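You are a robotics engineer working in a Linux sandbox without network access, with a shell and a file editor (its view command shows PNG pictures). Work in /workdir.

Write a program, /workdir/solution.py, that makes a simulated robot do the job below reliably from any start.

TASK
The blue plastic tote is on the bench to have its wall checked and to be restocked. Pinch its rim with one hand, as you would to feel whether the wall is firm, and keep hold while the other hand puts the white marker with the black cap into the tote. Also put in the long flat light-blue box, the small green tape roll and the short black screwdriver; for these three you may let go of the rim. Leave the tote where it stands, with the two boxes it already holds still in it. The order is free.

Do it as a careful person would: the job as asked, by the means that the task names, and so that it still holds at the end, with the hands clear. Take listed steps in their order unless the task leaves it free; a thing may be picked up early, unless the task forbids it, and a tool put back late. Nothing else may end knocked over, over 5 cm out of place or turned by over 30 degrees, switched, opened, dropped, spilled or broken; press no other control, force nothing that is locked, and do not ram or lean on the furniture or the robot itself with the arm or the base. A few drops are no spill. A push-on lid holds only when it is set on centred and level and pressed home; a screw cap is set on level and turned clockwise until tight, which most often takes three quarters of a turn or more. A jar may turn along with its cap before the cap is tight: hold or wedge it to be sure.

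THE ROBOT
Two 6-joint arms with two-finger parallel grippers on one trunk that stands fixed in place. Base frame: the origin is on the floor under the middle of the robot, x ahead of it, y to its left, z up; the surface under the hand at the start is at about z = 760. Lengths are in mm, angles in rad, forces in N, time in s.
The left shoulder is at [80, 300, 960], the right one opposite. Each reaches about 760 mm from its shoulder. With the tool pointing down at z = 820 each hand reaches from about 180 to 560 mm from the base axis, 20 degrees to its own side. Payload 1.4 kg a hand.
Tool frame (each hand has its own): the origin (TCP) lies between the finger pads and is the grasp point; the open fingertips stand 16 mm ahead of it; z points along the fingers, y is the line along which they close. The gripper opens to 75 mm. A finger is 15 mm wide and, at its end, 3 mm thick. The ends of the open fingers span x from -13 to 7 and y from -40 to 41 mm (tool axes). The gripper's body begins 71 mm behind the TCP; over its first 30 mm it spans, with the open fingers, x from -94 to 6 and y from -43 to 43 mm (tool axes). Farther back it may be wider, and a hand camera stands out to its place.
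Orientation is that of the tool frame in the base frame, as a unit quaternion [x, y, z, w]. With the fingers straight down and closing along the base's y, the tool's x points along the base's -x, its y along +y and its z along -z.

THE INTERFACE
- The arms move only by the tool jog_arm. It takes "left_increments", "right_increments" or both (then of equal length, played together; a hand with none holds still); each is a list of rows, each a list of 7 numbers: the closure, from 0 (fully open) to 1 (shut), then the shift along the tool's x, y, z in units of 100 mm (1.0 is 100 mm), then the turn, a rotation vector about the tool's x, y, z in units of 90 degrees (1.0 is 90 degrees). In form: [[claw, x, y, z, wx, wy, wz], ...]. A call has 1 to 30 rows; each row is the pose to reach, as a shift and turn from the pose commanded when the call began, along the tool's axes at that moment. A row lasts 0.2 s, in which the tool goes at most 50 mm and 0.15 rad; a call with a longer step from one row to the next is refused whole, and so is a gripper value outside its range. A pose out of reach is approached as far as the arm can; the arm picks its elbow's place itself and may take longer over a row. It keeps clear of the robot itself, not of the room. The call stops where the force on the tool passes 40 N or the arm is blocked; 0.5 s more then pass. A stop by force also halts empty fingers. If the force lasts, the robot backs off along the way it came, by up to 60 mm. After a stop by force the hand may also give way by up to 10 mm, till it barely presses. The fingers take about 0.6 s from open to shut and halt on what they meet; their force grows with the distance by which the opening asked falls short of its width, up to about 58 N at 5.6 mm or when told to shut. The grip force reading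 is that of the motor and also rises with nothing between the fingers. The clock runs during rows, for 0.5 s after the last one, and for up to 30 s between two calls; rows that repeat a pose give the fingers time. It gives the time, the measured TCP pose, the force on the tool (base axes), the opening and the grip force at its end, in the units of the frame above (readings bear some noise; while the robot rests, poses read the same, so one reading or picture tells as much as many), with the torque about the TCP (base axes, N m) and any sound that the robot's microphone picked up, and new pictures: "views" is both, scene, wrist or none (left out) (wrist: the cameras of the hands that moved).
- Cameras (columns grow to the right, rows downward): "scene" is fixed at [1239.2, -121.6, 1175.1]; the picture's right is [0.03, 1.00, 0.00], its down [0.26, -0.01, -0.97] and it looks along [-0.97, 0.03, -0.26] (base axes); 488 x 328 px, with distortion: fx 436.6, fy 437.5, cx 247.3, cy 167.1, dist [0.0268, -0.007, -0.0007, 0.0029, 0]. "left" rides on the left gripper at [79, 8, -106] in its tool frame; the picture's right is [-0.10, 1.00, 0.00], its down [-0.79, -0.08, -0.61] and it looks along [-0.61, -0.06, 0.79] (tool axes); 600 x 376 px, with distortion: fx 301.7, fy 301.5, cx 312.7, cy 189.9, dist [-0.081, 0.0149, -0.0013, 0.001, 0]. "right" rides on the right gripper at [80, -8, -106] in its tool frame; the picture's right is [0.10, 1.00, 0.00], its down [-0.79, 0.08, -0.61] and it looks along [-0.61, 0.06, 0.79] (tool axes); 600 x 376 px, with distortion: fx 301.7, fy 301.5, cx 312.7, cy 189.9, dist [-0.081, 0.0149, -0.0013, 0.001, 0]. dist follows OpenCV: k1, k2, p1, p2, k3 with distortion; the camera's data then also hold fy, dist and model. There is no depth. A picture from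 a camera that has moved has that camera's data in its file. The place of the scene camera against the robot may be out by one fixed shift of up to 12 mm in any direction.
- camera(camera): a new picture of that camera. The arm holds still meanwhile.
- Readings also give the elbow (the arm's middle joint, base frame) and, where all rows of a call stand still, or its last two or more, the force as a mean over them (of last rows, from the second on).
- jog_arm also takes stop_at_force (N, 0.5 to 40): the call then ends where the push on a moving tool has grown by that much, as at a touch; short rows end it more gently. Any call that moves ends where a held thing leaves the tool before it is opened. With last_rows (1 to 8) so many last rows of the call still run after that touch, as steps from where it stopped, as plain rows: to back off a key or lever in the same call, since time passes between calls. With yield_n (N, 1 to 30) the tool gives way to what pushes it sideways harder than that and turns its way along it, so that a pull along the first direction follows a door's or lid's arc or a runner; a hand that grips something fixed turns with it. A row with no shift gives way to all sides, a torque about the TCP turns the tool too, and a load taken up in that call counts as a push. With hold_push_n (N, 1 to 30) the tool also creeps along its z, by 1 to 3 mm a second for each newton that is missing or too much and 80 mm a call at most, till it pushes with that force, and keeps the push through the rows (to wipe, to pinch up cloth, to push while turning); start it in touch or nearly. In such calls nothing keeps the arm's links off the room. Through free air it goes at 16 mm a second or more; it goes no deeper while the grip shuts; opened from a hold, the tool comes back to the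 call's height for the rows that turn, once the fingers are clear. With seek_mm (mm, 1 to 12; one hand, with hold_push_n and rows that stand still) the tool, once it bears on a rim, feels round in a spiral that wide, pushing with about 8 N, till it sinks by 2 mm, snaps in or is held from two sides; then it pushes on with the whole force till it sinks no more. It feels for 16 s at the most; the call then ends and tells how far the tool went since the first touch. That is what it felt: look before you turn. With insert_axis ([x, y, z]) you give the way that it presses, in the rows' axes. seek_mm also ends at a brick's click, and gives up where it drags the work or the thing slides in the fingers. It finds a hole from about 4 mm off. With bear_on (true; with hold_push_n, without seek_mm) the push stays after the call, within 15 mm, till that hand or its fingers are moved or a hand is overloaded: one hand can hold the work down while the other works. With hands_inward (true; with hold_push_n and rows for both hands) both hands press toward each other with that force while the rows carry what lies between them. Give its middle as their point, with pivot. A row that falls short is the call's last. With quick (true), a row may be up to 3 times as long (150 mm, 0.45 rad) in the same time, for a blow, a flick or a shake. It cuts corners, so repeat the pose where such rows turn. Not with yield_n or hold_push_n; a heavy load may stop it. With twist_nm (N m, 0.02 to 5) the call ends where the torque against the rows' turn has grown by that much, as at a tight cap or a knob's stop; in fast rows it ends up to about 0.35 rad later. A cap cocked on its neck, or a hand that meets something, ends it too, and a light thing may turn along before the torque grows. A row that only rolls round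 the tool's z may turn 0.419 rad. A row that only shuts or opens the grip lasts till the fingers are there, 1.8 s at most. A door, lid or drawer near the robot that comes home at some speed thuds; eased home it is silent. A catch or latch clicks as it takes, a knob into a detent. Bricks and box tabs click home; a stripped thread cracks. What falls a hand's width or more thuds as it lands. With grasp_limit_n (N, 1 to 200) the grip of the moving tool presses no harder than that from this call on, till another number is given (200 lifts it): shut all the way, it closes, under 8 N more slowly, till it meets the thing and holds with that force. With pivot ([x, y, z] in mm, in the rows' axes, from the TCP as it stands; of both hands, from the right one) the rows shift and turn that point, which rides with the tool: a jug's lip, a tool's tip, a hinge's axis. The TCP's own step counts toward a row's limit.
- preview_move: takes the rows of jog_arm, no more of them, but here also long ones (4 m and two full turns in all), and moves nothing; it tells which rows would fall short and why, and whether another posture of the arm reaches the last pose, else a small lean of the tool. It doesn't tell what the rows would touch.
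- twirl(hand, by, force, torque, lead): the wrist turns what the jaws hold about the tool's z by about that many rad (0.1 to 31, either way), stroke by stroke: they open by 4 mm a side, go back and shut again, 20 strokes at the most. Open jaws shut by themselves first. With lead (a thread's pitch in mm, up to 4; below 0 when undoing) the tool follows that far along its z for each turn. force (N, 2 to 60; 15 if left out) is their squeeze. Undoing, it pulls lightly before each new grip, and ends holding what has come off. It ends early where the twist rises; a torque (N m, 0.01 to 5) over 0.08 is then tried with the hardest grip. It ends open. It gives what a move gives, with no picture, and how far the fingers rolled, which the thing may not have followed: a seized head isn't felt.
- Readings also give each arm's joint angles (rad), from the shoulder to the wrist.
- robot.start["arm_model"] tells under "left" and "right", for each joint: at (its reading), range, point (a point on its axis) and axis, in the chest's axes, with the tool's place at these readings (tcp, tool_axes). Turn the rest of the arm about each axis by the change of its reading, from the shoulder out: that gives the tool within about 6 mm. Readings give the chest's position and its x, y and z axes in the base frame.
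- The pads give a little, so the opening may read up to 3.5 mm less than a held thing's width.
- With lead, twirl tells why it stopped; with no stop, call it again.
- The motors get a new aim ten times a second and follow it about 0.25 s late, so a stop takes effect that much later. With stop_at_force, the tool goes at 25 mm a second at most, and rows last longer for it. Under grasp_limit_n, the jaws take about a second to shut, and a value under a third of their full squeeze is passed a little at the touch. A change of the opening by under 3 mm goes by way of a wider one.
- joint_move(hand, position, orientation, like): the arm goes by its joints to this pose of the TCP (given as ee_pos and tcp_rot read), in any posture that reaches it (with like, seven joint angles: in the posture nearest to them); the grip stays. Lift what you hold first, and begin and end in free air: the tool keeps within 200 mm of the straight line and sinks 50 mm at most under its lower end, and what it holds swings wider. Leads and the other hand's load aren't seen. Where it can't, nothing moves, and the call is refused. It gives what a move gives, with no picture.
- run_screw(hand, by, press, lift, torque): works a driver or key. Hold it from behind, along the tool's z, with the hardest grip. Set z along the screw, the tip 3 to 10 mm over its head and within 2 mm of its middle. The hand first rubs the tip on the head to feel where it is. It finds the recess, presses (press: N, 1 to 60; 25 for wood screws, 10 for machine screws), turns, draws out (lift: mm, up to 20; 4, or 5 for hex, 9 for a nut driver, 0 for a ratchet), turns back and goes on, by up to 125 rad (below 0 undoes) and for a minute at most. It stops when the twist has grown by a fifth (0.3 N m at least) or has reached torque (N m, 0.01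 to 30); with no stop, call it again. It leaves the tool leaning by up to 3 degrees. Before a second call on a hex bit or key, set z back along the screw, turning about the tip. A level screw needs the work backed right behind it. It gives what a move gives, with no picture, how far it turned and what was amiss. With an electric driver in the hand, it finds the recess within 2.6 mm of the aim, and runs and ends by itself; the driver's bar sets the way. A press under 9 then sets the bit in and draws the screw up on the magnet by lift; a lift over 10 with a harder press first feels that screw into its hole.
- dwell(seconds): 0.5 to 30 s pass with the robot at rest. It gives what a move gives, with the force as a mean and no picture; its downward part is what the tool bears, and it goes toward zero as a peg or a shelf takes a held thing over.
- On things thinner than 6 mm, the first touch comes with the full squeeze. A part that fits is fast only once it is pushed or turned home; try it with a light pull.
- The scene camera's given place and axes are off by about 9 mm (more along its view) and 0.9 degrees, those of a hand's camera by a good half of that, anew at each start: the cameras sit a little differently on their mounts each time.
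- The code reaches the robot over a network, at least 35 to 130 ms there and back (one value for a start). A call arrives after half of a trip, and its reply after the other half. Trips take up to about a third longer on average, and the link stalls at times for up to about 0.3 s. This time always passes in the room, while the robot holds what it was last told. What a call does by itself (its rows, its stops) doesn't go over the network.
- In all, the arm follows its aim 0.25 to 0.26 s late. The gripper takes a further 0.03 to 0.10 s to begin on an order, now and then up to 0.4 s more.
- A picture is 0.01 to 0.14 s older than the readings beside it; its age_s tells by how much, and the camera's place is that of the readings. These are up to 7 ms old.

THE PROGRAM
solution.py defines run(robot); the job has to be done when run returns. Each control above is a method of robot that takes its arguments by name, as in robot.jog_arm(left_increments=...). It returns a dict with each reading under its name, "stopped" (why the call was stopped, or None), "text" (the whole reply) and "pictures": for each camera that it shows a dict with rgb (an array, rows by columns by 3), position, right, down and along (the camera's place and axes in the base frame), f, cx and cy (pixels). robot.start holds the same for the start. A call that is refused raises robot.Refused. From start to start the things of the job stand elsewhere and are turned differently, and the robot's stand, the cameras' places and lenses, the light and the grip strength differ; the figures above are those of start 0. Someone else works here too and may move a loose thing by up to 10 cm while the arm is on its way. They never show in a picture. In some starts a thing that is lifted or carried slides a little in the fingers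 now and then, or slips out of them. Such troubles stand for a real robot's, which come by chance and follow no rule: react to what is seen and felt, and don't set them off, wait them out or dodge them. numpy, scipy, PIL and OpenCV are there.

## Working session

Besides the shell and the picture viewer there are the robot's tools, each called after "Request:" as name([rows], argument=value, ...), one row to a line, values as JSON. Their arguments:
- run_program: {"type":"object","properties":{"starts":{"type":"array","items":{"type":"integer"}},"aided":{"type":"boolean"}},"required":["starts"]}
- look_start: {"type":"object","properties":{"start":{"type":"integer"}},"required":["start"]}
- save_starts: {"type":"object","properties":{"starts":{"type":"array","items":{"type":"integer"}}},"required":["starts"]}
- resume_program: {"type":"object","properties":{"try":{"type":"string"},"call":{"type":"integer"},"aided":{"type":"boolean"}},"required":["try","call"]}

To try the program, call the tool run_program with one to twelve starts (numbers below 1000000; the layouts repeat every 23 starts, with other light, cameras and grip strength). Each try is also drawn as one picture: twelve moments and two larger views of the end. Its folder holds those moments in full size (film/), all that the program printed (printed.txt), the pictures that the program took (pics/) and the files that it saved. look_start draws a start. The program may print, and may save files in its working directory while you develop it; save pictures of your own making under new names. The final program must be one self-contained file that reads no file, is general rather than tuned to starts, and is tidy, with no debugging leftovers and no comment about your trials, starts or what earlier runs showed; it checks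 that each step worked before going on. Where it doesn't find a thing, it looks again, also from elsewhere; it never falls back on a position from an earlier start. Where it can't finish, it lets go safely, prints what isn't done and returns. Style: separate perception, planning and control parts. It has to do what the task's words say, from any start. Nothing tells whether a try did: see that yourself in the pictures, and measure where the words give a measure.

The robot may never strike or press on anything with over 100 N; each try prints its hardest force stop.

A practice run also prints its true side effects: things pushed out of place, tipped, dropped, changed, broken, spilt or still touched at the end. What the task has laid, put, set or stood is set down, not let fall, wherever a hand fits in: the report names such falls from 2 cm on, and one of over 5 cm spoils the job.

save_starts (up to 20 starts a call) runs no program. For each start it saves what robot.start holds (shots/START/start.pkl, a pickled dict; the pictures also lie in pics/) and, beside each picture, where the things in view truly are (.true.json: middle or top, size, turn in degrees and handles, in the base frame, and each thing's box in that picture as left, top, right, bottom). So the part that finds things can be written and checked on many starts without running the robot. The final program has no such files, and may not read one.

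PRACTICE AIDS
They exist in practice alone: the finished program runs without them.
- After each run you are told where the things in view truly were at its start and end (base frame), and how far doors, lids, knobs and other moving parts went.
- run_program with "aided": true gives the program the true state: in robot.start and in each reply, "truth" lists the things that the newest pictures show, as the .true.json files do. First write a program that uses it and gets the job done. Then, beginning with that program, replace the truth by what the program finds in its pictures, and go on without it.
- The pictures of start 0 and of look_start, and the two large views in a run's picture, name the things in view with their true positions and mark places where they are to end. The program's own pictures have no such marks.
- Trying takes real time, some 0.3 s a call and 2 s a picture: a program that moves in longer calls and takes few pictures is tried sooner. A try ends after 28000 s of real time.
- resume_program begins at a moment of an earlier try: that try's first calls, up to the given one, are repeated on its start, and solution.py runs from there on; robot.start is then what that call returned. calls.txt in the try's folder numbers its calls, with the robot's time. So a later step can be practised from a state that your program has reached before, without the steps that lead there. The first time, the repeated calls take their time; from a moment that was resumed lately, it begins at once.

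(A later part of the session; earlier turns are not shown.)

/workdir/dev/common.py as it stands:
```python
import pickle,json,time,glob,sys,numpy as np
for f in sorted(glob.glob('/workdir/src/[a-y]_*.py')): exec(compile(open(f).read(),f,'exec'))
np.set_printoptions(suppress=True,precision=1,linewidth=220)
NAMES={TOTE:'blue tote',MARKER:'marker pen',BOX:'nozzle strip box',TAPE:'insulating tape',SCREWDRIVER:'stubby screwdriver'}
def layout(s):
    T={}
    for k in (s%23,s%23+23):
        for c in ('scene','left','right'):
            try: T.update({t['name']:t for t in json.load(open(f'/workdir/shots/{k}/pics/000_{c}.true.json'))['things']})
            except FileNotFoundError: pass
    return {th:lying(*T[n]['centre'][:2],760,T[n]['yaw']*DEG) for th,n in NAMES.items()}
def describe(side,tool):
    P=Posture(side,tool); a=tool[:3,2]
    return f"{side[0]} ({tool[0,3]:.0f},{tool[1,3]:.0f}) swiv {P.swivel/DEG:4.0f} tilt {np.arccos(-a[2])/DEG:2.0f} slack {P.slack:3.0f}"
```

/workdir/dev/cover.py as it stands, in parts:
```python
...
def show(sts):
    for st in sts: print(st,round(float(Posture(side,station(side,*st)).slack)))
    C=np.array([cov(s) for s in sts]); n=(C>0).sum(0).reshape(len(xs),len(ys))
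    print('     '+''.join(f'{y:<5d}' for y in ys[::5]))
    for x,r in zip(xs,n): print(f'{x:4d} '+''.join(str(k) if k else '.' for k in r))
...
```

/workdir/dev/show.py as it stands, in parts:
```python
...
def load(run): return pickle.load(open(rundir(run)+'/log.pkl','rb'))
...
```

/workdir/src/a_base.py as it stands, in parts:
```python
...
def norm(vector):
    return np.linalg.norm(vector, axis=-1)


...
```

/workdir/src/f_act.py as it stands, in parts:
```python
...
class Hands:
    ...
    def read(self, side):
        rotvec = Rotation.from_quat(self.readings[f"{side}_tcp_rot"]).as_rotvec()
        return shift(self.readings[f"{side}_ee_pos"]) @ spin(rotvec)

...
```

Request:
run_program(starts=[219,222], aided=true)

```text
start 219: the program ran to its end; ended at 217 s after 150 calls; force stops 0; side effects: none; picture: runs/018_start219/film.png
truly, at the start (base frame, mm): marker pen middle [505.0, -289.0, 769.0], turned 11.0 degrees; blue tote middle [540.0, -50.0, 804.0], turned 0.0 degrees; nozzle strip box middle [572.0, 171.0, 770.0], turned 162.0 degrees; insulating tape middle [623.0, 471.0, 769.0], turned -37.0 degrees; stubby screwdriver middle [548.0, -370.0, 776.0], turned -159.0 degrees; filter box middle [497.0, -40.0, 795.0], turned 90.0 degrees; tool drawer middle [530.0, 310.0, 609.0], slid to 0.0 (shut 0.0, open 340.0); lint-free foam pad middle [685.0, -375.0, 776.0]; swab box middle [583.0, -50.0, 795.0], turned 90.0 degrees; cartridge drawer middle [530.0, -140.0, 609.0], slid to 0.0 (shut 0.0, open 340.0); blue print button middle [735.0, -262.0, 788.0], slid to -0.0 (shut 0.0, open 4.0); ink cartridge middle [777.0, 210.0, 835.0], turned -90.0 degrees; proof printer power switch middle [800.0, -262.0, 790.0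], turned to 90.0 degrees (shut 0.0, open 90.0); tape drawer middle [530.0, -590.0, 609.0], slid to 0.0 (shut 0.0, open 340.0); lab beaker middle [820.0, -380.0, 807.0], turned -90.0 degrees; bench scale middle [770.0, -520.0, 769.0], turned -90.0 degrees
truly, at the end (base frame, mm): marker pen middle [541.0, -39.0, 835.0], turned 90.0 degrees; blue tote middle [541.0, -51.0, 804.0], turned 0.0 degrees; nozzle strip box middle [492.0, -50.0, 836.0], turned 90.0 degrees; insulating tape middle [587.0, 16.0, 835.0], turned -83.0 degrees; stubby screwdriver middle [580.0, -113.0, 842.0], turned -148.0 degrees; filter box middle [498.0, -41.0, 795.0], turned 90.0 degrees
truly, parts that move: tool drawer slides from 0 (shut) to 340 (open) mm: 0 at the start, 0 to 0 on the way, 0 at the end; cartridge drawer slides from 0 (shut) to 340 (open) mm: 0 at the start, 0 to 0 on the way, 0 at the end; blue print button slides from 0 (shut) to 4 (open) mm: -0 at the start, -0 to -0 on the way, -0 at the end; proof printer power switch turns from 0 (shut) to 90 (open) degrees: 90 at the start, 90 to 90 on the way, 90 at the end; tape drawer slides from 0 (shut) to 340 (open) mm: 0 at the start, 0 to 0 on the way, 0 at the end; bench scale tare button slides from 0 (shut) to 2 (open) mm: -0 at the start, -0 to -0 on the way, -0 at the end; proof head slides from 0 (shut) to 350 (open) mm: 0 at the start, 0 to 0 on the way, 0 at the end; cleaner spray bottle trigger turns from 0 (shut) to 20 (open) degrees: -0 at the start, -0 to -0 on the way, -0 at the end
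marker: the marker isn't seen where it was
The marker is in the tote.
The light-blue box is in the tote.
The tape roll is in the tote.
The screwdriver is in the tote.

start 222: the program ran to its end; ended at 243 s after 150 calls; force stops 0; side effects: none; picture: runs/018_start222/film.png
truly, at the start (base frame, mm): marker pen middle [429.0, -387.0, 769.0], turned 151.0 degrees; blue tote middle [418.0, -88.0, 804.0], turned -123.0 degrees; nozzle strip box middle [496.0, 229.0, 770.0], turned 84.0 degrees; insulating tape middle [448.0, 392.0, 769.0], turned -12.0 degrees; stubby screwdriver middle [450.0, -512.0, 776.0], turned -146.0 degrees; swab box middle [395.0, -124.0, 795.0], turned -33.0 degrees; lint-free foam pad middle [585.0, -375.0, 776.0]; blue print button middle [635.0, -262.0, 788.0], slid to -0.0 (shut 0.0, open 4.0); filter box middle [450.0, -57.0, 795.0], turned -33.0 degrees; ink cartridge middle [677.0, 210.0, 835.0], turned -90.0 degrees; proof printer power switch middle [700.0, -262.0, 790.0], turned to 90.0 degrees (shut 0.0, open 90.0); lab beaker middle [720.0, -380.0, 807.0], turned -90.0 degrees; bench scale tare button middle [584.0, -575.0, 779.0], slid to -0.0 (shut 0.0, open 2.0); proof head middle [742.0, 210.0, 865.0], slid to 0.0 (shut 0.0, open 350.0); bench scale middle [670.0, -520.0, 769.0], turned -90.0 degrees; proof sheet middle [755.0, 440.0, 760.0], its own corners [[708.0, 517.0, 760.0], [697.0, 370.0, 760.0], [802.0, 363.0, 760.0], [813.0, 510.0, 760.0]], 100% lying open
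truly, at the end (base frame, mm): marker pen middle [436.0, -102.0, 832.0], turned 147.0 degrees; blue tote middle [417.0, -89.0, 804.0], turned -123.0 degrees; nozzle strip box middle [436.0, -45.0, 836.0], turned 147.0 degrees; insulating tape middle [334.0, -95.0, 835.0], turned -138.0 degrees; stubby screwdriver middle [425.0, -158.0, 842.0], turned 147.0 degrees; swab box middle [391.0, -128.0, 795.0], turned -33.0 degrees; lint-free foam pad middle [585.0, -375.0, 776.0]; filter box middle [449.0, -58.0, 795.0], turned -33.0 degrees; blue print button middle [635.0, -262.0, 788.0], slid to -0.0 (shut 0.0, open 4.0); tool drawer middle [430.0, 310.0, 609.0], slid to 0.0 (shut 0.0, open 340.0); bench scale tare button middle [584.0, -575.0, 779.0], slid to -0.0 (shut 0.0, open 2.0)
truly, parts that move: blue print button slides from 0 (shut) to 4 (open) mm: -0 at the start, -0 to -0 on the way, -0 at the end; proof printer power switch turns from 0 (shut) to 90 (open) degrees: 90 at the start, 90 to 90 on the way, 90 at the end; bench scale tare button slides from 0 (shut) to 2 (open) mm: -0 at the start, -0 to -0 on the way, -0 at the end; proof head slides from 0 (shut) to 350 (open) mm: 0 at the start, 0 to 0 on the way, 0 at the end; cartridge drawer slides from 0 (shut) to 340 (open) mm: 0 at the start, 0 to 0 on the way, 0 at the end; tape drawer slides from 0 (shut) to 340 (open) mm: 0 at the start, 0 to 0 on the way, 0 at the end; tool drawer slides from 0 (shut) to 340 (open) mm: 0 at the start, 0 to 0 on the way, 0 at the end
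marker: the marker isn't seen where it was
The marker is in the tote.
The light-blue box is in the tote.
The tape roll is in the tote.
The screwdriver is in the tote.
```

```bash
cd /workdir && cat > dev/troubles.py <<'E'
exec(open('/workdir/dev/show.py').read())
G={v for v in NAMES.values()}
for d in sorted(glob.glob('/workdir/runs/0*')):
    try: log=pickle.load(open(d+'/log.pkl','rb'))
    except Exception: continue
    if int(d.split('/')[-1][:3])<5: continue
    last={}; held=None; slips=[]; t_close=0
    for n,(k,r) in enumerate(log['calls'],1):
        h='left' if 'left_increments' in k else 'right'
        if k.get('grasp_limit_n')==25: t_close=r['time_s']; n_close=n; p0=np.array(r[h+'_ee_pos']); w=r[h+'_finger_gap']
        if r['stopped'] and 'left the tool' in r['stopped']:
            print(d[-12:],f"SLIP w{w:.0f} #{n} (+{n-n_close} calls, {r['time_s']-t_close:.1f}s) from {p0.round()} at {np.array(r[h+'_ee_pos']).round()}"); slips.append(n)
        for t in r.get('truth') or []:
            if t['name'] not in G: continue
            c=np.r_[t['centre'],t.get('yaw',0) or 0]
            if t['name'] in last:
                a=last[t['name']][0]
                if a[2]<790 or t['name']=='blue tote':
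                  if norm(c[:2]-a[:2])>12 and (c[2]<790 or t['name']=='blue tote'): print(d[-12:],f"   #{last[t['name']][1]}-#{n} {t['name']} {a.round()} -> {c.round()} d{norm(c[:2]-a[:2]):.0f} yaw {(c[3]-a[3]+180)%360-180:.0f}")
            last[t['name']]=(c,n)
E
python dev/troubles.py
```

```text
s/005_start2    #34-#35 marker pen [ 390. -279.  769. -176.] -> [ 441. -277.  769. -176.] d51 yaw 0
s/005_start2    #35-#36 marker pen [ 441. -277.  769. -176.] -> [ 462. -276.  769. -176.] d21 yaw 0
s/006_start0    #142-#143 stubby screwdriver [ 498. -407.  776. -164.] -> [ 495. -437.  777. -172.] d30 yaw -8
s/006_start0    #143-#144 stubby screwdriver [ 495. -437.  777. -172.] -> [ 492. -469.  776. -176.] d32 yaw -4
/006_start18 SLIP w61 #117 (+1 calls, 2.3s) from [417. 456. 774.] at [417. 456. 874.]
/006_start20    #58-#59 blue tote [417. -33. 804. -89.] -> [411. -17. 804. -82.] d17 yaw 7
/008_start18    #28-#29 marker pen [ 354. -273.  769.   80.] -> [ 383. -327.  769.   77.] d61 yaw -3
009_start102    #32-#33 marker pen [ 554. -239.  769.   81.] -> [ 568. -184.  769.   80.] d57 yaw -1
010_start105    #86-#87 insulating tape [475. 359. 769. -99.] -> [427. 397. 769. -91.] d61 yaw 8
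010_start108    #33-#34 marker pen [ 545. -221.  769.  166.] -> [ 525. -198.  769.  163.] d30 yaw -3
010_start108    #34-#35 marker pen [ 525. -198.  769.  163.] -> [ 512. -182.  769.  158.] d21 yaw -5
010_start108 SLIP w46 #77 (+3 calls, 4.9s) from [444. 200. 780.] at [471.  18. 901.]
010_start110    #105-#106 stubby screwdriver [ 440. -280.  776.   69.] -> [ 378. -285.  778.   75.] d62 yaw 6
010_start111    #104-#105 blue tote [500. -78. 804.  13.] -> [499. -49. 804.  16.] d29 yaw 3
010_start114    #32-#33 marker pen [ 400. -180.  769.   -8.] -> [ 457. -198.  769.   -9.] d60 yaw -1
013_start111 SLIP w46 #70 (+1 calls, 2.2s) from [371. 256. 777.] at [369. 256. 897.]
013_start111    #69-#70 nozzle strip box [ 371.  249.  770. -101.] -> [358. 251. 770. -95.] d13 yaw 6
013_start117    #32-#33 marker pen [ 390. -279.  769. -176.] -> [ 406. -219.  769. -177.] d62 yaw -1
013_start117    #33-#34 marker pen [ 406. -219.  769. -177.] -> [ 422. -187.  768.  179.] d36 yaw -4
013_start121    #113-#114 stubby screwdriver [ 567. -364.  776.  -58.] -> [ 556. -392.  777.  -53.] d30 yaw 5
013_start121    #114-#115 stubby screwdriver [ 556. -392.  777.  -53.] -> [ 535. -444.  776.  -39.] d56 yaw 14
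014_start124    #85-#86 insulating tape [393. 321. 769.  67.] -> [385. 298. 770.  66.] d24 yaw -1
014_start124    #86-#87 insulating tape [385. 298. 770.  66.] -> [362. 236. 769.  67.] d66 yaw 1
014_start127    #32-#33 marker pen [ 505. -289.  769.   11.] -> [ 472. -330.  769.    9.] d53 yaw -2
014_start128 SLIP w35 #126 (+1 calls, 2.3s) from [ 353. -373.  779.] at [ 352. -371.  902.]
014_start128    #125-#126 stubby screwdriver [ 378. -385.  777.  -36.] -> [ 415. -402.  777.  -33.] d41 yaw 3
014_start129    #34-#35 marker pen [ 478. -241.  769.  151.] -> [ 440. -209.  769.  149.] d50 yaw -2
014_start129 SLIP w60 #110 (+1 calls, 2.1s) from [470. 484. 776.] at [470. 482. 886.]
014_start129    #109-#110 insulating tape [471. 497. 770. -67.] -> [489. 501. 769. -75.] d18 yaw -8
014_start129 SLIP w35 #165 (+1 calls, 1.9s) from [ 544. -356.  779.] at [ 548. -357.  907.]
014_start131    #88-#89 insulating tape [527. 502. 769. 155.] -> [557. 504. 769. 154.] d30 yaw -1
014_start131    #89-#90 insulating tape [557. 504. 769. 154.] -> [586. 507. 769. 152.] d29 yaw -2
015_start152    #114-#115 stubby screwdriver [ 530. -379.  776. -111.] -> [ 469. -357.  777. -100.] d65 yaw 11
015_start152    #115-#116 stubby screwdriver [ 469. -357.  777. -100.] -> [ 422. -347.  776.  -86.] d48 yaw 14
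015_start152 SLIP w35 #138 (+1 calls, 2.5s) from [ 428. -320.  778.] at [ 425. -321.  901.]
015_start152    #137-#138 stubby screwdriver [ 428. -347.  776.  -87.] -> [ 424. -196.  770.   63.] d151 yaw 150
018_start219    #32-#33 marker pen [ 505. -289.  769.   11.] -> [ 542. -255.  769.   13.] d50 yaw 2
018_start219    #33-#34 marker pen [ 542. -255.  769.   13.] -> [ 561. -237.  769.   14.] d26 yaw 1
018_start222    #33-#34 marker pen [ 429. -387.  769.  151.] -> [ 437. -356.  770.  144.] d32 yaw -7
018_start222    #34-#35 marker pen [ 437. -356.  770.  144.] -> [ 453. -319.  768.  127.] d40 yaw -17
```

```bash
cd /workdir && ls runs/017_start222/pics | grep png | tr '\n' ' ' | cut -c1-2600; echo; ls runs/017_start219/pics | grep png | tr '\n' ' ' | cut -c1-700; awk '$2>100 && $2<215{printf "%s:%s ",$1,$2}' runs/017_start222/calls.txt; echo; awk '$2>55 && $2<100{printf "%s:%s ",$1,$2}' runs/017_start219/calls.txt
```

```text
000_left.png 000_right.png 000_scene.png 003_left.png 006_left.png 008_left.png 011_left.png 015_right.png 018_right.png 020_right.png 023_right.png 027_left.png 029_left.png 034_left.png 041_right.png 043_right.png 048_right.png 054_right.png 057_right.png 067_right.png 075_left.png 078_left.png 081_left.png 083_left.png 086_left.png 090_left.png 092_left.png 097_left.png 104_left.png 109_left.png 111_left.png 113_left.png 116_left.png 118_left.png 122_left.png 124_left.png 128_left.png 134_left.png 139_left.png 141_left.png 143_left.png 145_left.png 148_left.png 151_left.png 153_left.png 156_left.png 158_left.png 160_left.png 164_right.png 166_right.png 168_right.png 170_right.png 172_right.png 176_right.png 178_right.png 180_right.png 182_right.png 185_right.png 188_left.png 191_left.png 193_left.png 195_left.png 197_left.png 199_left.png 203_left.png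 205_left.png 207_left.png 209_left.png 211_left.png 215_right.png 217_right.png 219_right.png 221_right.png 223_right.png 227_right.png 229_right.png 231_right.png 233_right.png 235_right.png 239_left.png 241_left.png 243_left.png 245_left.png 247_left.png 249_left.png 253_left.png 255_left.png 257_left.png 259_left.png 261_left.png 265_right.png 267_right.png 269_right.png 271_right.png 273_right.png 276_right.png 278_right.png 281_right.png 283_right.png 285_right.png 288_right.png 291_right.png 293_right.png 298_right.png 307_right.png 310_right.png 312_right.png 314_right.png 316_right.png 319_right.png 321_right.png 323_right.png 325_right.png 328_right.png 331_left.png 333_left.png 335_left.png 337_left.png 339_left.png 342_left.png 345_left.png 347_left.png 349_left.png 351_left.png 354_right.png 356_right.png 361_left.png 363_left.png 367_left.png 372_left.png 374_left.png 384_left.png 387_right.png 389_right.png 393_right.png 398_right.png 400_right.png 410_right.png 412_right.png 414_right.png 416_right.png 418_right.png 422_right.png 425_right.png 428_right.png 430_right.png 432_right.png 434_right.png 437_right.png 439_right.png 441_right.png 443_right.png 445_right.png 449_right.png 454_left.png 

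000_left.png 000_right.png 000_scene.png 003_left.png 006_left.png 008_left.png 011_left.png 015_right.png 018_right.png 020_right.png 023_right.png 027_left.png 029_left.png 034_left.png 039_right.png 041_right.png 045_right.png 047_right.png 050_right.png 052_right.png 060_right.png 062_right.png 065_right.png 067_right.png 071_right.png 073_right.png 076_right.png 078_right.png 082_right.png 084_right.png 086_right.png 089_right.png 093_right.png 095_right.png 097_right.png 100_right.png 103_right.png 106_right.png 108_right.png 110_right.png 114_right.png 116_right.png 119_right.png 121_right.png 125_left.png 127_left.png 131_left.png 137_left.png 139_left.png 149_left.png 152_left.png 1
59:101.8 60:107.0 61:107.8 62:112.0 63:112.8 64:114.4 65:115.2 66:117.7 67:118.5 68:120.6 69:121.4 70:122.6 71:128.9 72:129.7 73:132.3 74:133.2 75:134.1 76:134.9 77:136.3 78:137.1 79:138.1 80:138.9 81:141.6 82:144.0 83:144.9 84:145.8 85:147.2 86:148.2 87:152.2 88:153.0 89:154.6 90:155.4 91:157.9 92:158.7 93:160.7 94:161.6 95:164.4 96:165.2 97:168.3 98:175.4 99:176.2 100:178.4 101:179.2 102:180.2 103:181.0 104:182.4 105:183.3 106:184.7 107:187.3 108:188.9 109:190.1 110:190.9 111:192.3 112:193.2 113:196.6 114:197.4 115:199.1 116:199.9 117:202.3 118:203.1 119:205.3 120:206.1 121:208.9 122:209.8 123:212.9 
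31:56.1 32:56.8 33:58.9 34:59.6 35:61.3 36:63.3 37:64.0 38:65.6 39:66.3 40:68.8 41:69.5 42:71.3 43:72.0 44:73.2 45:76.0 46:77.1 47:79.9 48:81.5 49:82.2 50:83.8 51:84.5 52:86.9 53:87.6 54:89.4 55:90.1 56:91.3 57:94.7 58:95.4 59:97.0 60:97.7 
```

```bash
cd /workdir && python - <<'E'
from PIL import Image,ImageDraw
import numpy as np
names=['097_left','104_left','118_left','128_left','134_left','139_left','141_left','143_left','145_left','148_left','151_left','153_left']
T=[]
for n in names:
    im=Image.open(f'runs/017_start222/pics/{n}.png').convert('RGB').resize((480,301)); ImageDraw.Draw(im).text((4,4),n,fill=(255,0,0)); T.append(np.array(im))
Image.fromarray(np.vstack([np.hstack(T[i:i+3]) for i in range(0,12,3)])).save('dev/m.png')
E
cat runs/017_start222/pics/139_left.json | head -c 700
```

```text
{"position": [235.5, 386.6, 1043.3], "right": [0.0976, 0.9952, 0.0059], "down": [0.3921, -0.0439, 0.9189], "along": [0.9147, -0.0874, -0.3945], "f": 301.7, "cx": 312.7, "cy": 189.9, "fy": 301.5, "dist": [-0.081, 0.0149, -0.0013, 0.001, 0], "model": "radial", "age_s": 0.05}
```

View /workdir/dev/m.png

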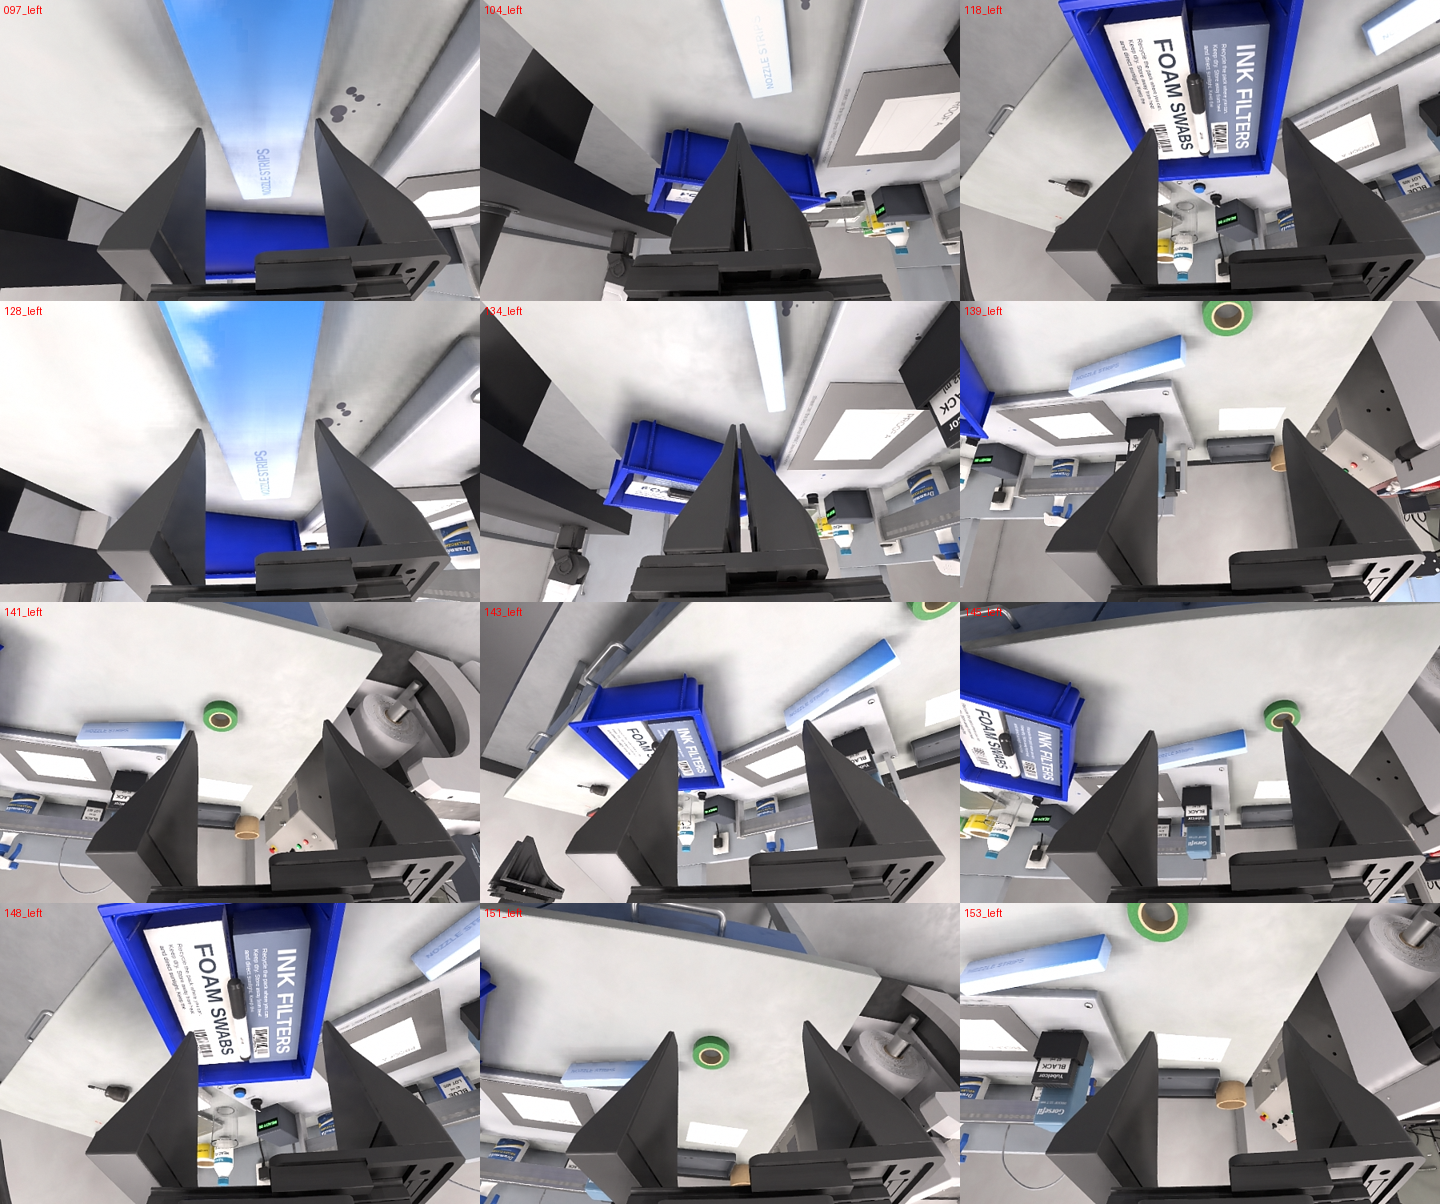

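```bash
cd /workdir; cat build.sh; wc -l src/*; cat src/a_base.py src/b_things.py
```

```text
#!/bin/bash
# build.sh final | dev | cheat
cd /workdir
cat src/[a-y]_*.py > solution.py
if [ "$1" = dev ]; then echo "CHEAT=False" >> solution.py; cat src/z_dev.py >> solution.py; fi
if [ "$1" = cheat ]; then echo "CHEAT=True" >> solution.py; cat src/z_dev.py >> solution.py; fi
python -c "import solution" && wc -l solution.py
  235 src/a_base.py
  149 src/b_things.py
  236 src/c_see.py
  236 src/d_world.py
  277 src/e_plan.py
  439 src/f_act.py
   82 src/z_dev.py
 1654 total
"""Restock the blue tote.

One hand pinches the tote's rim while the other lays the marker inside; then the long box,
the tape roll and the screwdriver are laid beside it, on the two boxes that the tote holds.

Parts: geometry, models, perception, planning, control. Lengths are in mm and angles in rad.
A pose is a 4 x 4 matrix; most helpers also take stacks of poses.
"""
from dataclasses import dataclass
from itertools import product
from typing import Callable, NamedTuple

import cv2
import numpy as np
from scipy.spatial.distance import cdist
from scipy.spatial.transform import Rotation


# ======================================================================================
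# Geometry
# ======================================================================================

X, Y, Z = np.eye(3)
DEG = np.pi / 180
DOWN = np.diag([-1.0, 1.0, -1.0, 1.0])


def shift(offset):
    offset = np.asarray(offset, float)
    pose = np.tile(np.eye(4), offset.shape[:-1] + (1, 1))
    pose[..., :3, 3] = offset
    return pose


def spin(rotvec):
    rotvec = np.array(rotvec, float)
    pose = shift(0 * rotvec)
    matrix = Rotation.from_rotvec(rotvec.reshape(-1, 3)).as_matrix()
    pose[..., :3, :3] = matrix.reshape(rotvec.shape[:-1] + (3, 3))
    return pose


def turn(axis, angle):
    return spin(np.multiply.outer(angle, axis))


def twist(six):
    """The pose with this shift and rotation vector."""
    return shift(six[..., :3]) @ spin(six[..., 3:])


def untwist(pose):
    rotvec = Rotation.from_matrix(pose[..., :3, :3].reshape(-1, 3, 3)).as_rotvec()
    return np.concatenate([place_of(pose), rotvec.reshape(pose.shape[:-2] + (3,))], -1)


def inverse(pose):
    return np.linalg.inv(pose)


def place_of(pose):
    return pose[..., :3, 3]


def apply(pose, points):
    return points @ np.swapaxes(pose[..., :3, :3], -1, -2) + pose[..., None, :3, 3]


def lying(x, y, z, yaw):
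    """The pose of something level."""
    return shift(np.stack(np.broadcast_arrays(x, y, z), -1)) @ turn(Z, yaw)


def yaw_of(pose):
    return np.arctan2(pose[..., 1, 0], pose[..., 0, 0])


def raised(pose, height):
    return shift(np.multiply.outer(height, Z)) @ pose


def at_height(pose, z):
    return raised(pose, z - pose[..., 2, 3])


def apart(a, b):
    """Distance and angle between two poses."""
    six = untwist(inverse(a) @ b)
    return norm(six[..., :3]), norm(six[..., 3:])


def norm(vector):
    return np.linalg.norm(vector, axis=-1)


def unit(vector):
    return vector / (norm(vector)[..., None] + 1e-12)


def dot(a, b):
    return np.sum(a * b, -1)


def ramp(value, low, high):
    return np.clip((value - low) / (high - low), 0, 1)


def grid(*axes):
    """Every combination of the given values, one a row."""
    return np.array(list(product(*axes)), float)


def circle(radius, heights, count=48):
    return np.array([(radius * np.cos(a), radius * np.sin(a), z)
                     for z in heights for a in np.arange(count) * 2 * np.pi / count])


def lathe(profile, axis_height, slope=0.0):
    """Points on a turned shape along x; the profile lists (x, radius)."""
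    return np.array([(x, y, axis_height + slope * x + z)
                     for x, radius in profile for y, z, _ in circle(radius, [0], 24)])


def tagged(points, value):
    """The points with one more column: a radius, or an expected colour value."""
    return np.c_[points, np.full(len(points), float(value))]


def moved(pose, spheres):
    centres = apply(pose, spheres[..., :3])
    return np.concatenate([centres, np.broadcast_to(spheres[..., 3:], centres[..., :1].shape)], -1)


# ======================================================================================
# Models: the robot
# ======================================================================================

SIDES = {"left": 1, "right": -1}
OTHER = {"left": "right", "right": "left"}
FULL_GAP = 75.0
CAMERA_MOUNTS = {
    "left": shift([79.4, 7.7, -105.5]) @ spin(np.array([-28.44, -31.37, 91.78]) * DEG),
    "right": shift([79.6, -7.9, -105.3]) @ spin(np.array([-30.57, -27.72, 81.09]) * DEG),
}
# Cross-sections of a finger from its tip back: z, x of its back edge, thickness.
FINGER_SECTIONS = [(16, -4, 2.5), (-11.5, -32, 7.9), (-42, -74, 20.8), (-49, -94, 24.5),
                   (-66, -94, 25)]
FINGER_FRONT = 7.0


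def finger_piece(index, gap, sign):
    """Corners of the piece of one finger between two of its cross-sections."""
    return np.vstack([grid([back, FINGER_FRONT], [gap / 2, gap / 2 + thickness], [z])
                      for z, back, thickness in FINGER_SECTIONS[index:index + 2]]) * [1, sign, 1]


def fingertips(gap):
    return np.vstack([finger_piece(0, gap, sign)[:4] for sign in (-1, 1)])


def finger_spheres(gap):
    rows = [(14, 2, (5, -2)), (2, 3, (4, -5, -14)), (-11, 4.5, (3, -12, -28)),
            (-26, 7.5, (0, -21, -42)), (-42, 11, (-3, -35, -66)), (-57, 13, (-5, -44, -83))]
    return np.vstack([tagged(grid(xs, [gap / 2 + r, -gap / 2 - r], [z]), r) for z, r, xs in rows])


PALM_SPHERES = np.vstack([tagged(grid([-8, -44, -80], [-36, 0, 36], [-73]), 17),
                          [(-44, 0, -110, 32), (-44, 0, -166, 34), (88, 0, -118, 27),
                           (40, 0, -115, 20)]])


class Posture:
    """Where the joints of an arm lie, elbow up, when its tool has the given pose(s)."""

    UPPER_ARM, FOREARM, WRIST_LINK = 264.0, 252.0, 74.0
    STRETCH = 502.0     # from shoulder to wrist; a straighter arm follows its commands badly
    BEND, SWIVEL = 81.0, 118.0      # degrees; well short of the wrist's limits
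    WRIST_IN_TOOL = np.array([[-44.0, 0.0, -166.3]])
    BEAM = np.array([160.0, 910.0])         # front and top of the trunk's beam
    COLUMN = np.array([55.0, 1020.0])       # radius and top of the arm's foot

    def __init__(self, side, tool):
        self.tool = tool
        self.base = np.array([60.0, 300.0 * SIDES[side], 960.0])
        self.wrist = apply(tool, self.WRIST_IN_TOOL)[..., 0, :]
        self.outward = unit((self.wrist - self.base) * [1, 1, 0])
        self.across = np.cross(Z, self.outward)
        self.along = tool[..., :3, 2]
        hanging = unit(self.along - dot(self.along, self.across)[..., None] * self.across)
        self.nose = np.cross(hanging, self.across)
        self.shoulder = self.base + 20 * self.outward
        self.knuckle = self.wrist - self.WRIST_LINK * hanging
        span = norm(self.knuckle - self.shoulder)
        cosine = (self.UPPER_ARM ** 2 + span ** 2 - self.FOREARM ** 2) / (2 * self.UPPER_ARM * span)
        rise = self._rise(self.knuckle - self.shoulder) + np.arccos(np.clip(cosine, -1, 1))
        self.elbow = self.shoulder + self.UPPER_ARM * (np.cos(rise)[..., None] * self.outward
                                                       + np.sin(rise)[..., None] * Z)
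        bend = self._rise(self.knuckle - self.elbow) - self._rise(hanging) - 13.75 * DEG
        back = -tool[..., :3, 0]
        self.swivel = np.arctan2(dot(np.cross(back, self.nose), self.along), dot(back, self.nose))
        self.heading = np.arctan2(self.outward[..., 1], self.outward[..., 0]) + self.swivel
        # What is left before a joint's limit or the robot's body, in mm or the like.
        self.reach_slack = np.min([self.STRETCH - span, 2 * (self.BEND - np.abs(bend) / DEG),
                                   self._room_from_body()], 0)
        self.slack = np.minimum(self.reach_slack, 2 * (self.SWIVEL - np.abs(self.swivel) / DEG))

    def _room_from_body(self):
        palm = apply(self.tool, PALM_SPHERES[:, :3])
        radial = np.stack([norm((palm - self.base)[..., :2]), palm[..., 2]], -1)
        room = np.minimum(norm(np.maximum(palm[..., ::2] - self.BEAM, 0)),
                          norm(np.maximum(radial - self.COLUMN, 0)))
        return (room - PALM_SPHERES[:, 3]).min(-1)

    def _rise(self, vector):
        return np.arctan2(vector[..., 2], dot(vector, self.outward))

    def nudged(self, angles):
        """The tool's pose after small turns of the six joints."""
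        joints = [(Z, self.base), (self.across, self.shoulder), (self.across, self.elbow),
                  (self.across, self.knuckle), (self.nose, self.wrist), (self.along, self.wrist)]
        tcp = place_of(self.tool)
        turns = [angles[..., i, None] * axis for i, (axis, _) in enumerate(joints)]
        step = sum(np.cross(w, tcp - point) for w, (_, point) in zip(turns, joints))
        return shift(tcp + step) @ spin(sum(turns)) @ shift(-tcp) @ self.tool

    def spheres(self, gap):
        """Spheres round the hand and the forearm."""
        links = [self.wrist + 60 * self.nose]
        links += [self.knuckle + (self.elbow - self.knuckle) * t for t in np.linspace(0, 1, 5)]
        links = np.stack(links, -2)
        links = np.concatenate([links, np.full(links[..., :1].shape, 40.0)], -1)
        hand = moved(self.tool, np.vstack([finger_spheres(gap), PALM_SPHERES]))
        return np.concatenate([hand, links], -2)


# ======================================================================================
# Models: the things
# Each has its origin on the surface that it lies on and its x along its length.
# ======================================================================================

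TABLE_Z = 760.0
RIM_OUTER, RIM_INNER = np.array([104.0, 142.0]), np.array([92.0, 130.0])
RIM_HEIGHT, RIM_WIDTH = 88.0, 12.0
STOCK_HEIGHT = 66.0     # the tops of the two boxes in the tote; their joint runs along its y
STOCK_Z = TABLE_Z + STOCK_HEIGHT
LENGTHWISE = (90 * DEG, -90 * DEG)


# Colour cues, from colours in which the bench is (1, 1, 1).
def blueness(c):
    return ramp((c[..., 2] - np.maximum(c[..., 0], c[..., 1])) / (c[..., 2] + 0.05), 0.2, 0.5)


def greenness(c):
    return ramp((c[..., 1] - np.maximum(c[..., 0], c[..., 2])) / (c[..., 1] + 0.05), 0.05, 0.3)


def not_green(c):
    return -greenness(c)


def brightness(c):
    return 2 * c.mean(-1)


def darkness(c):
    return -np.log(c.max(-1) + 0.05)


def sky_blueness(c):
    return 2 * (c[..., 2] + np.minimum(c[..., 2], c[..., 1]) - c[..., 0])


class Part(NamedTuple):
    """A convex piece: the cue is higher inside its outline. Without a cue it only hides others."""
    points: np.ndarray
    cue: Callable = None
    hidden_by: tuple = ()
    roughness: float = 0.3      # how far the true outline may be from the model's
    contrast: float = 0.0       # the least by which the cue falls across the outline
    excuse: float = -np.inf     # the outline may be lost in shade, where the cue beyond is under this


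@dataclass(frozen=True, eq=False)
class Thing:
    name: str
    parts: list
    cue: Callable
    probes: np.ndarray          # points on and round it, each with the cue expected there
    search_yaws: np.ndarray
    spheres: np.ndarray = None
    width: float = 0.0          # between the fingers
    opening: float = FULL_GAP   # of the fingers before they close on it
    grip_height: float = 0.0
    grip_places: tuple = (0,)
    round: bool = False
    max_roll: float = 8 * DEG   # about its length, when it is set down
    spot_yaws: tuple = tuple(np.arange(0, 360, 30) * DEG)

    @property
    def points(self):
        return np.vstack([part.points for part in self.parts])

    @property
    def length(self):
        return 2 * norm(self.points[:, :2]).max()

    @property
    def height(self):
        return self.points[:, 2].max()


def _frame(half_x, half_y, z, step):
    xs = np.linspace(-half_x, half_x, int(2 * half_x / step) + 2)
    ys = np.linspace(-half_y, half_y, int(2 * half_y / step) + 2)
    return np.vstack([grid(xs, [-half_y, half_y], [z]), grid([-half_x, half_x], ys[1:-1], [z])])


TOTE = Thing(
    "blue tote",
    parts=[Part(grid([-104, 104], [-142, 142], [84, 88]), blueness, (1,), contrast=0.4),
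           Part(grid([-95, 95], [-133, 133], [0, 84]), blueness, (0,), 1.0, 0.4, excuse=0.6)],
    cue=blueness,
    probes=np.vstack([tagged(_frame(97, 135, 88, 45), 1), tagged(_frame(113, 151, 88, 70), 0.1),
                      tagged(_frame(60, 75, 66, 70), 0)]),
    search_yaws=np.arange(0, 180, 4) * DEG)

MARKER = Thing(
    "marker",
    parts=[Part(lathe([(20, 9), (67.5, 8.5)], 9), darkness, (2,), 0.8),
           Part(lathe([(-67.5, 8), (-61, 8)], 9), darkness, (2,)),
           Part(lathe([(-61, 8.5), (20, 8.5)], 9), brightness, (0, 1))],
    cue=brightness,
    probes=np.vstack([tagged(grid([-65, 30, 37, 44, 51, 58], [0], [9]), 0.7),
                      tagged(grid([-50, -40, -12, -3, 6], [0], [9]), 2.7),
                      tagged(grid([-45, 0, 30, 55], [-20, 20], [9]), 1.8),
                      tagged(grid([-80, 80], [0], [9]), 1.8)]),
    search_yaws=np.arange(0, 360, 6) * DEG,
    spheres=tagged(grid(np.linspace(-59, 59, 7), [0], [9]), 9),
    width=17, opening=42, grip_height=9, grip_places=(0, -20, 10), max_roll=24 * DEG,
    spot_yaws=LENGTHWISE)

BOX = Thing(
    "light-blue box",
    parts=[Part(grid([-102.5, 102.5], [-23, 23], [20]), sky_blueness),
           Part(grid([-102.5, 102.5], [-23, 23], [0, 20]), sky_blueness, (0,), excuse=2.5)],
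    cue=sky_blueness,
    probes=np.vstack([tagged(grid([-92, -62, -32], [-14, 14], [20]), 2.8),
                      tagged(grid([0, 32, 62, 92], [-14, 14], [20]), 3.2),
                      tagged(_frame(114, 34, 20, 36), 1.8)]),
    search_yaws=np.arange(0, 360, 6) * DEG,
    spheres=tagged(grid(np.linspace(-92, 92, 8), [-12, 12], [10]), 12),
    width=46, opening=66, grip_height=10, grip_places=(0, -25, 25), spot_yaws=LENGTHWISE)

TAPE = Thing(
    "tape roll",
    parts=[Part(circle(31, [0, 19]), greenness), Part(circle(20, [19]), not_green)],
    cue=greenness,
    probes=np.vstack([tagged(circle(26, [19], 12), 1), tagged(circle(10, [19], 4), 0),
                      tagged(circle(43, [10], 12), 0)]),
    search_yaws=np.zeros(1),
    spheres=tagged(circle(21, [10], 10), 10.5),
    width=62, grip_height=10, round=True)

SCREWDRIVER = Thing(
    "screwdriver",
    parts=[Part(lathe([(-47.5, 10), (-44, 16), (-36, 17.5), (-22, 17), (-7, 13.3)], 13.5, -0.07),
                darkness, (1,), 0.8),
           Part(lathe([(-3, 13.3), (1, 13.3), (3, 11.3)], 13.5, -0.07), darkness, (0,), 0.6),
           Part(lathe([(31, 2.7), (43, 2.7), (47.5, 1)], 13.5, -0.07), darkness, (0, 1), 0.4)],
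    cue=darkness,
    probes=np.vstack([tagged(grid([-39, -28, -17, -6], [-8, 8], [15]), 1.0),
                      tagged(grid([35, 41], [0], [11]), 0.8),
                      tagged(grid([-38, -10], [-27, 27], [15]), 0.1),
                      tagged(grid([16, 36], [-12, 12], [11]), 0.1),
                      tagged(grid([-59, 56], [-6, 6], [13]), 0.1)]),
    search_yaws=np.arange(0, 360, 10) * DEG,
    spheres=np.vstack([tagged(grid([-32, -12], [0], [16]), 18),
                       tagged(grid([15, 30, 44], [0], [11]), 4)]),
    width=35, opening=60, grip_height=15.5, grip_places=(-27,), max_roll=24 * DEG)

GOODS = (MARKER, BOX, TAPE, SCREWDRIVER)
```

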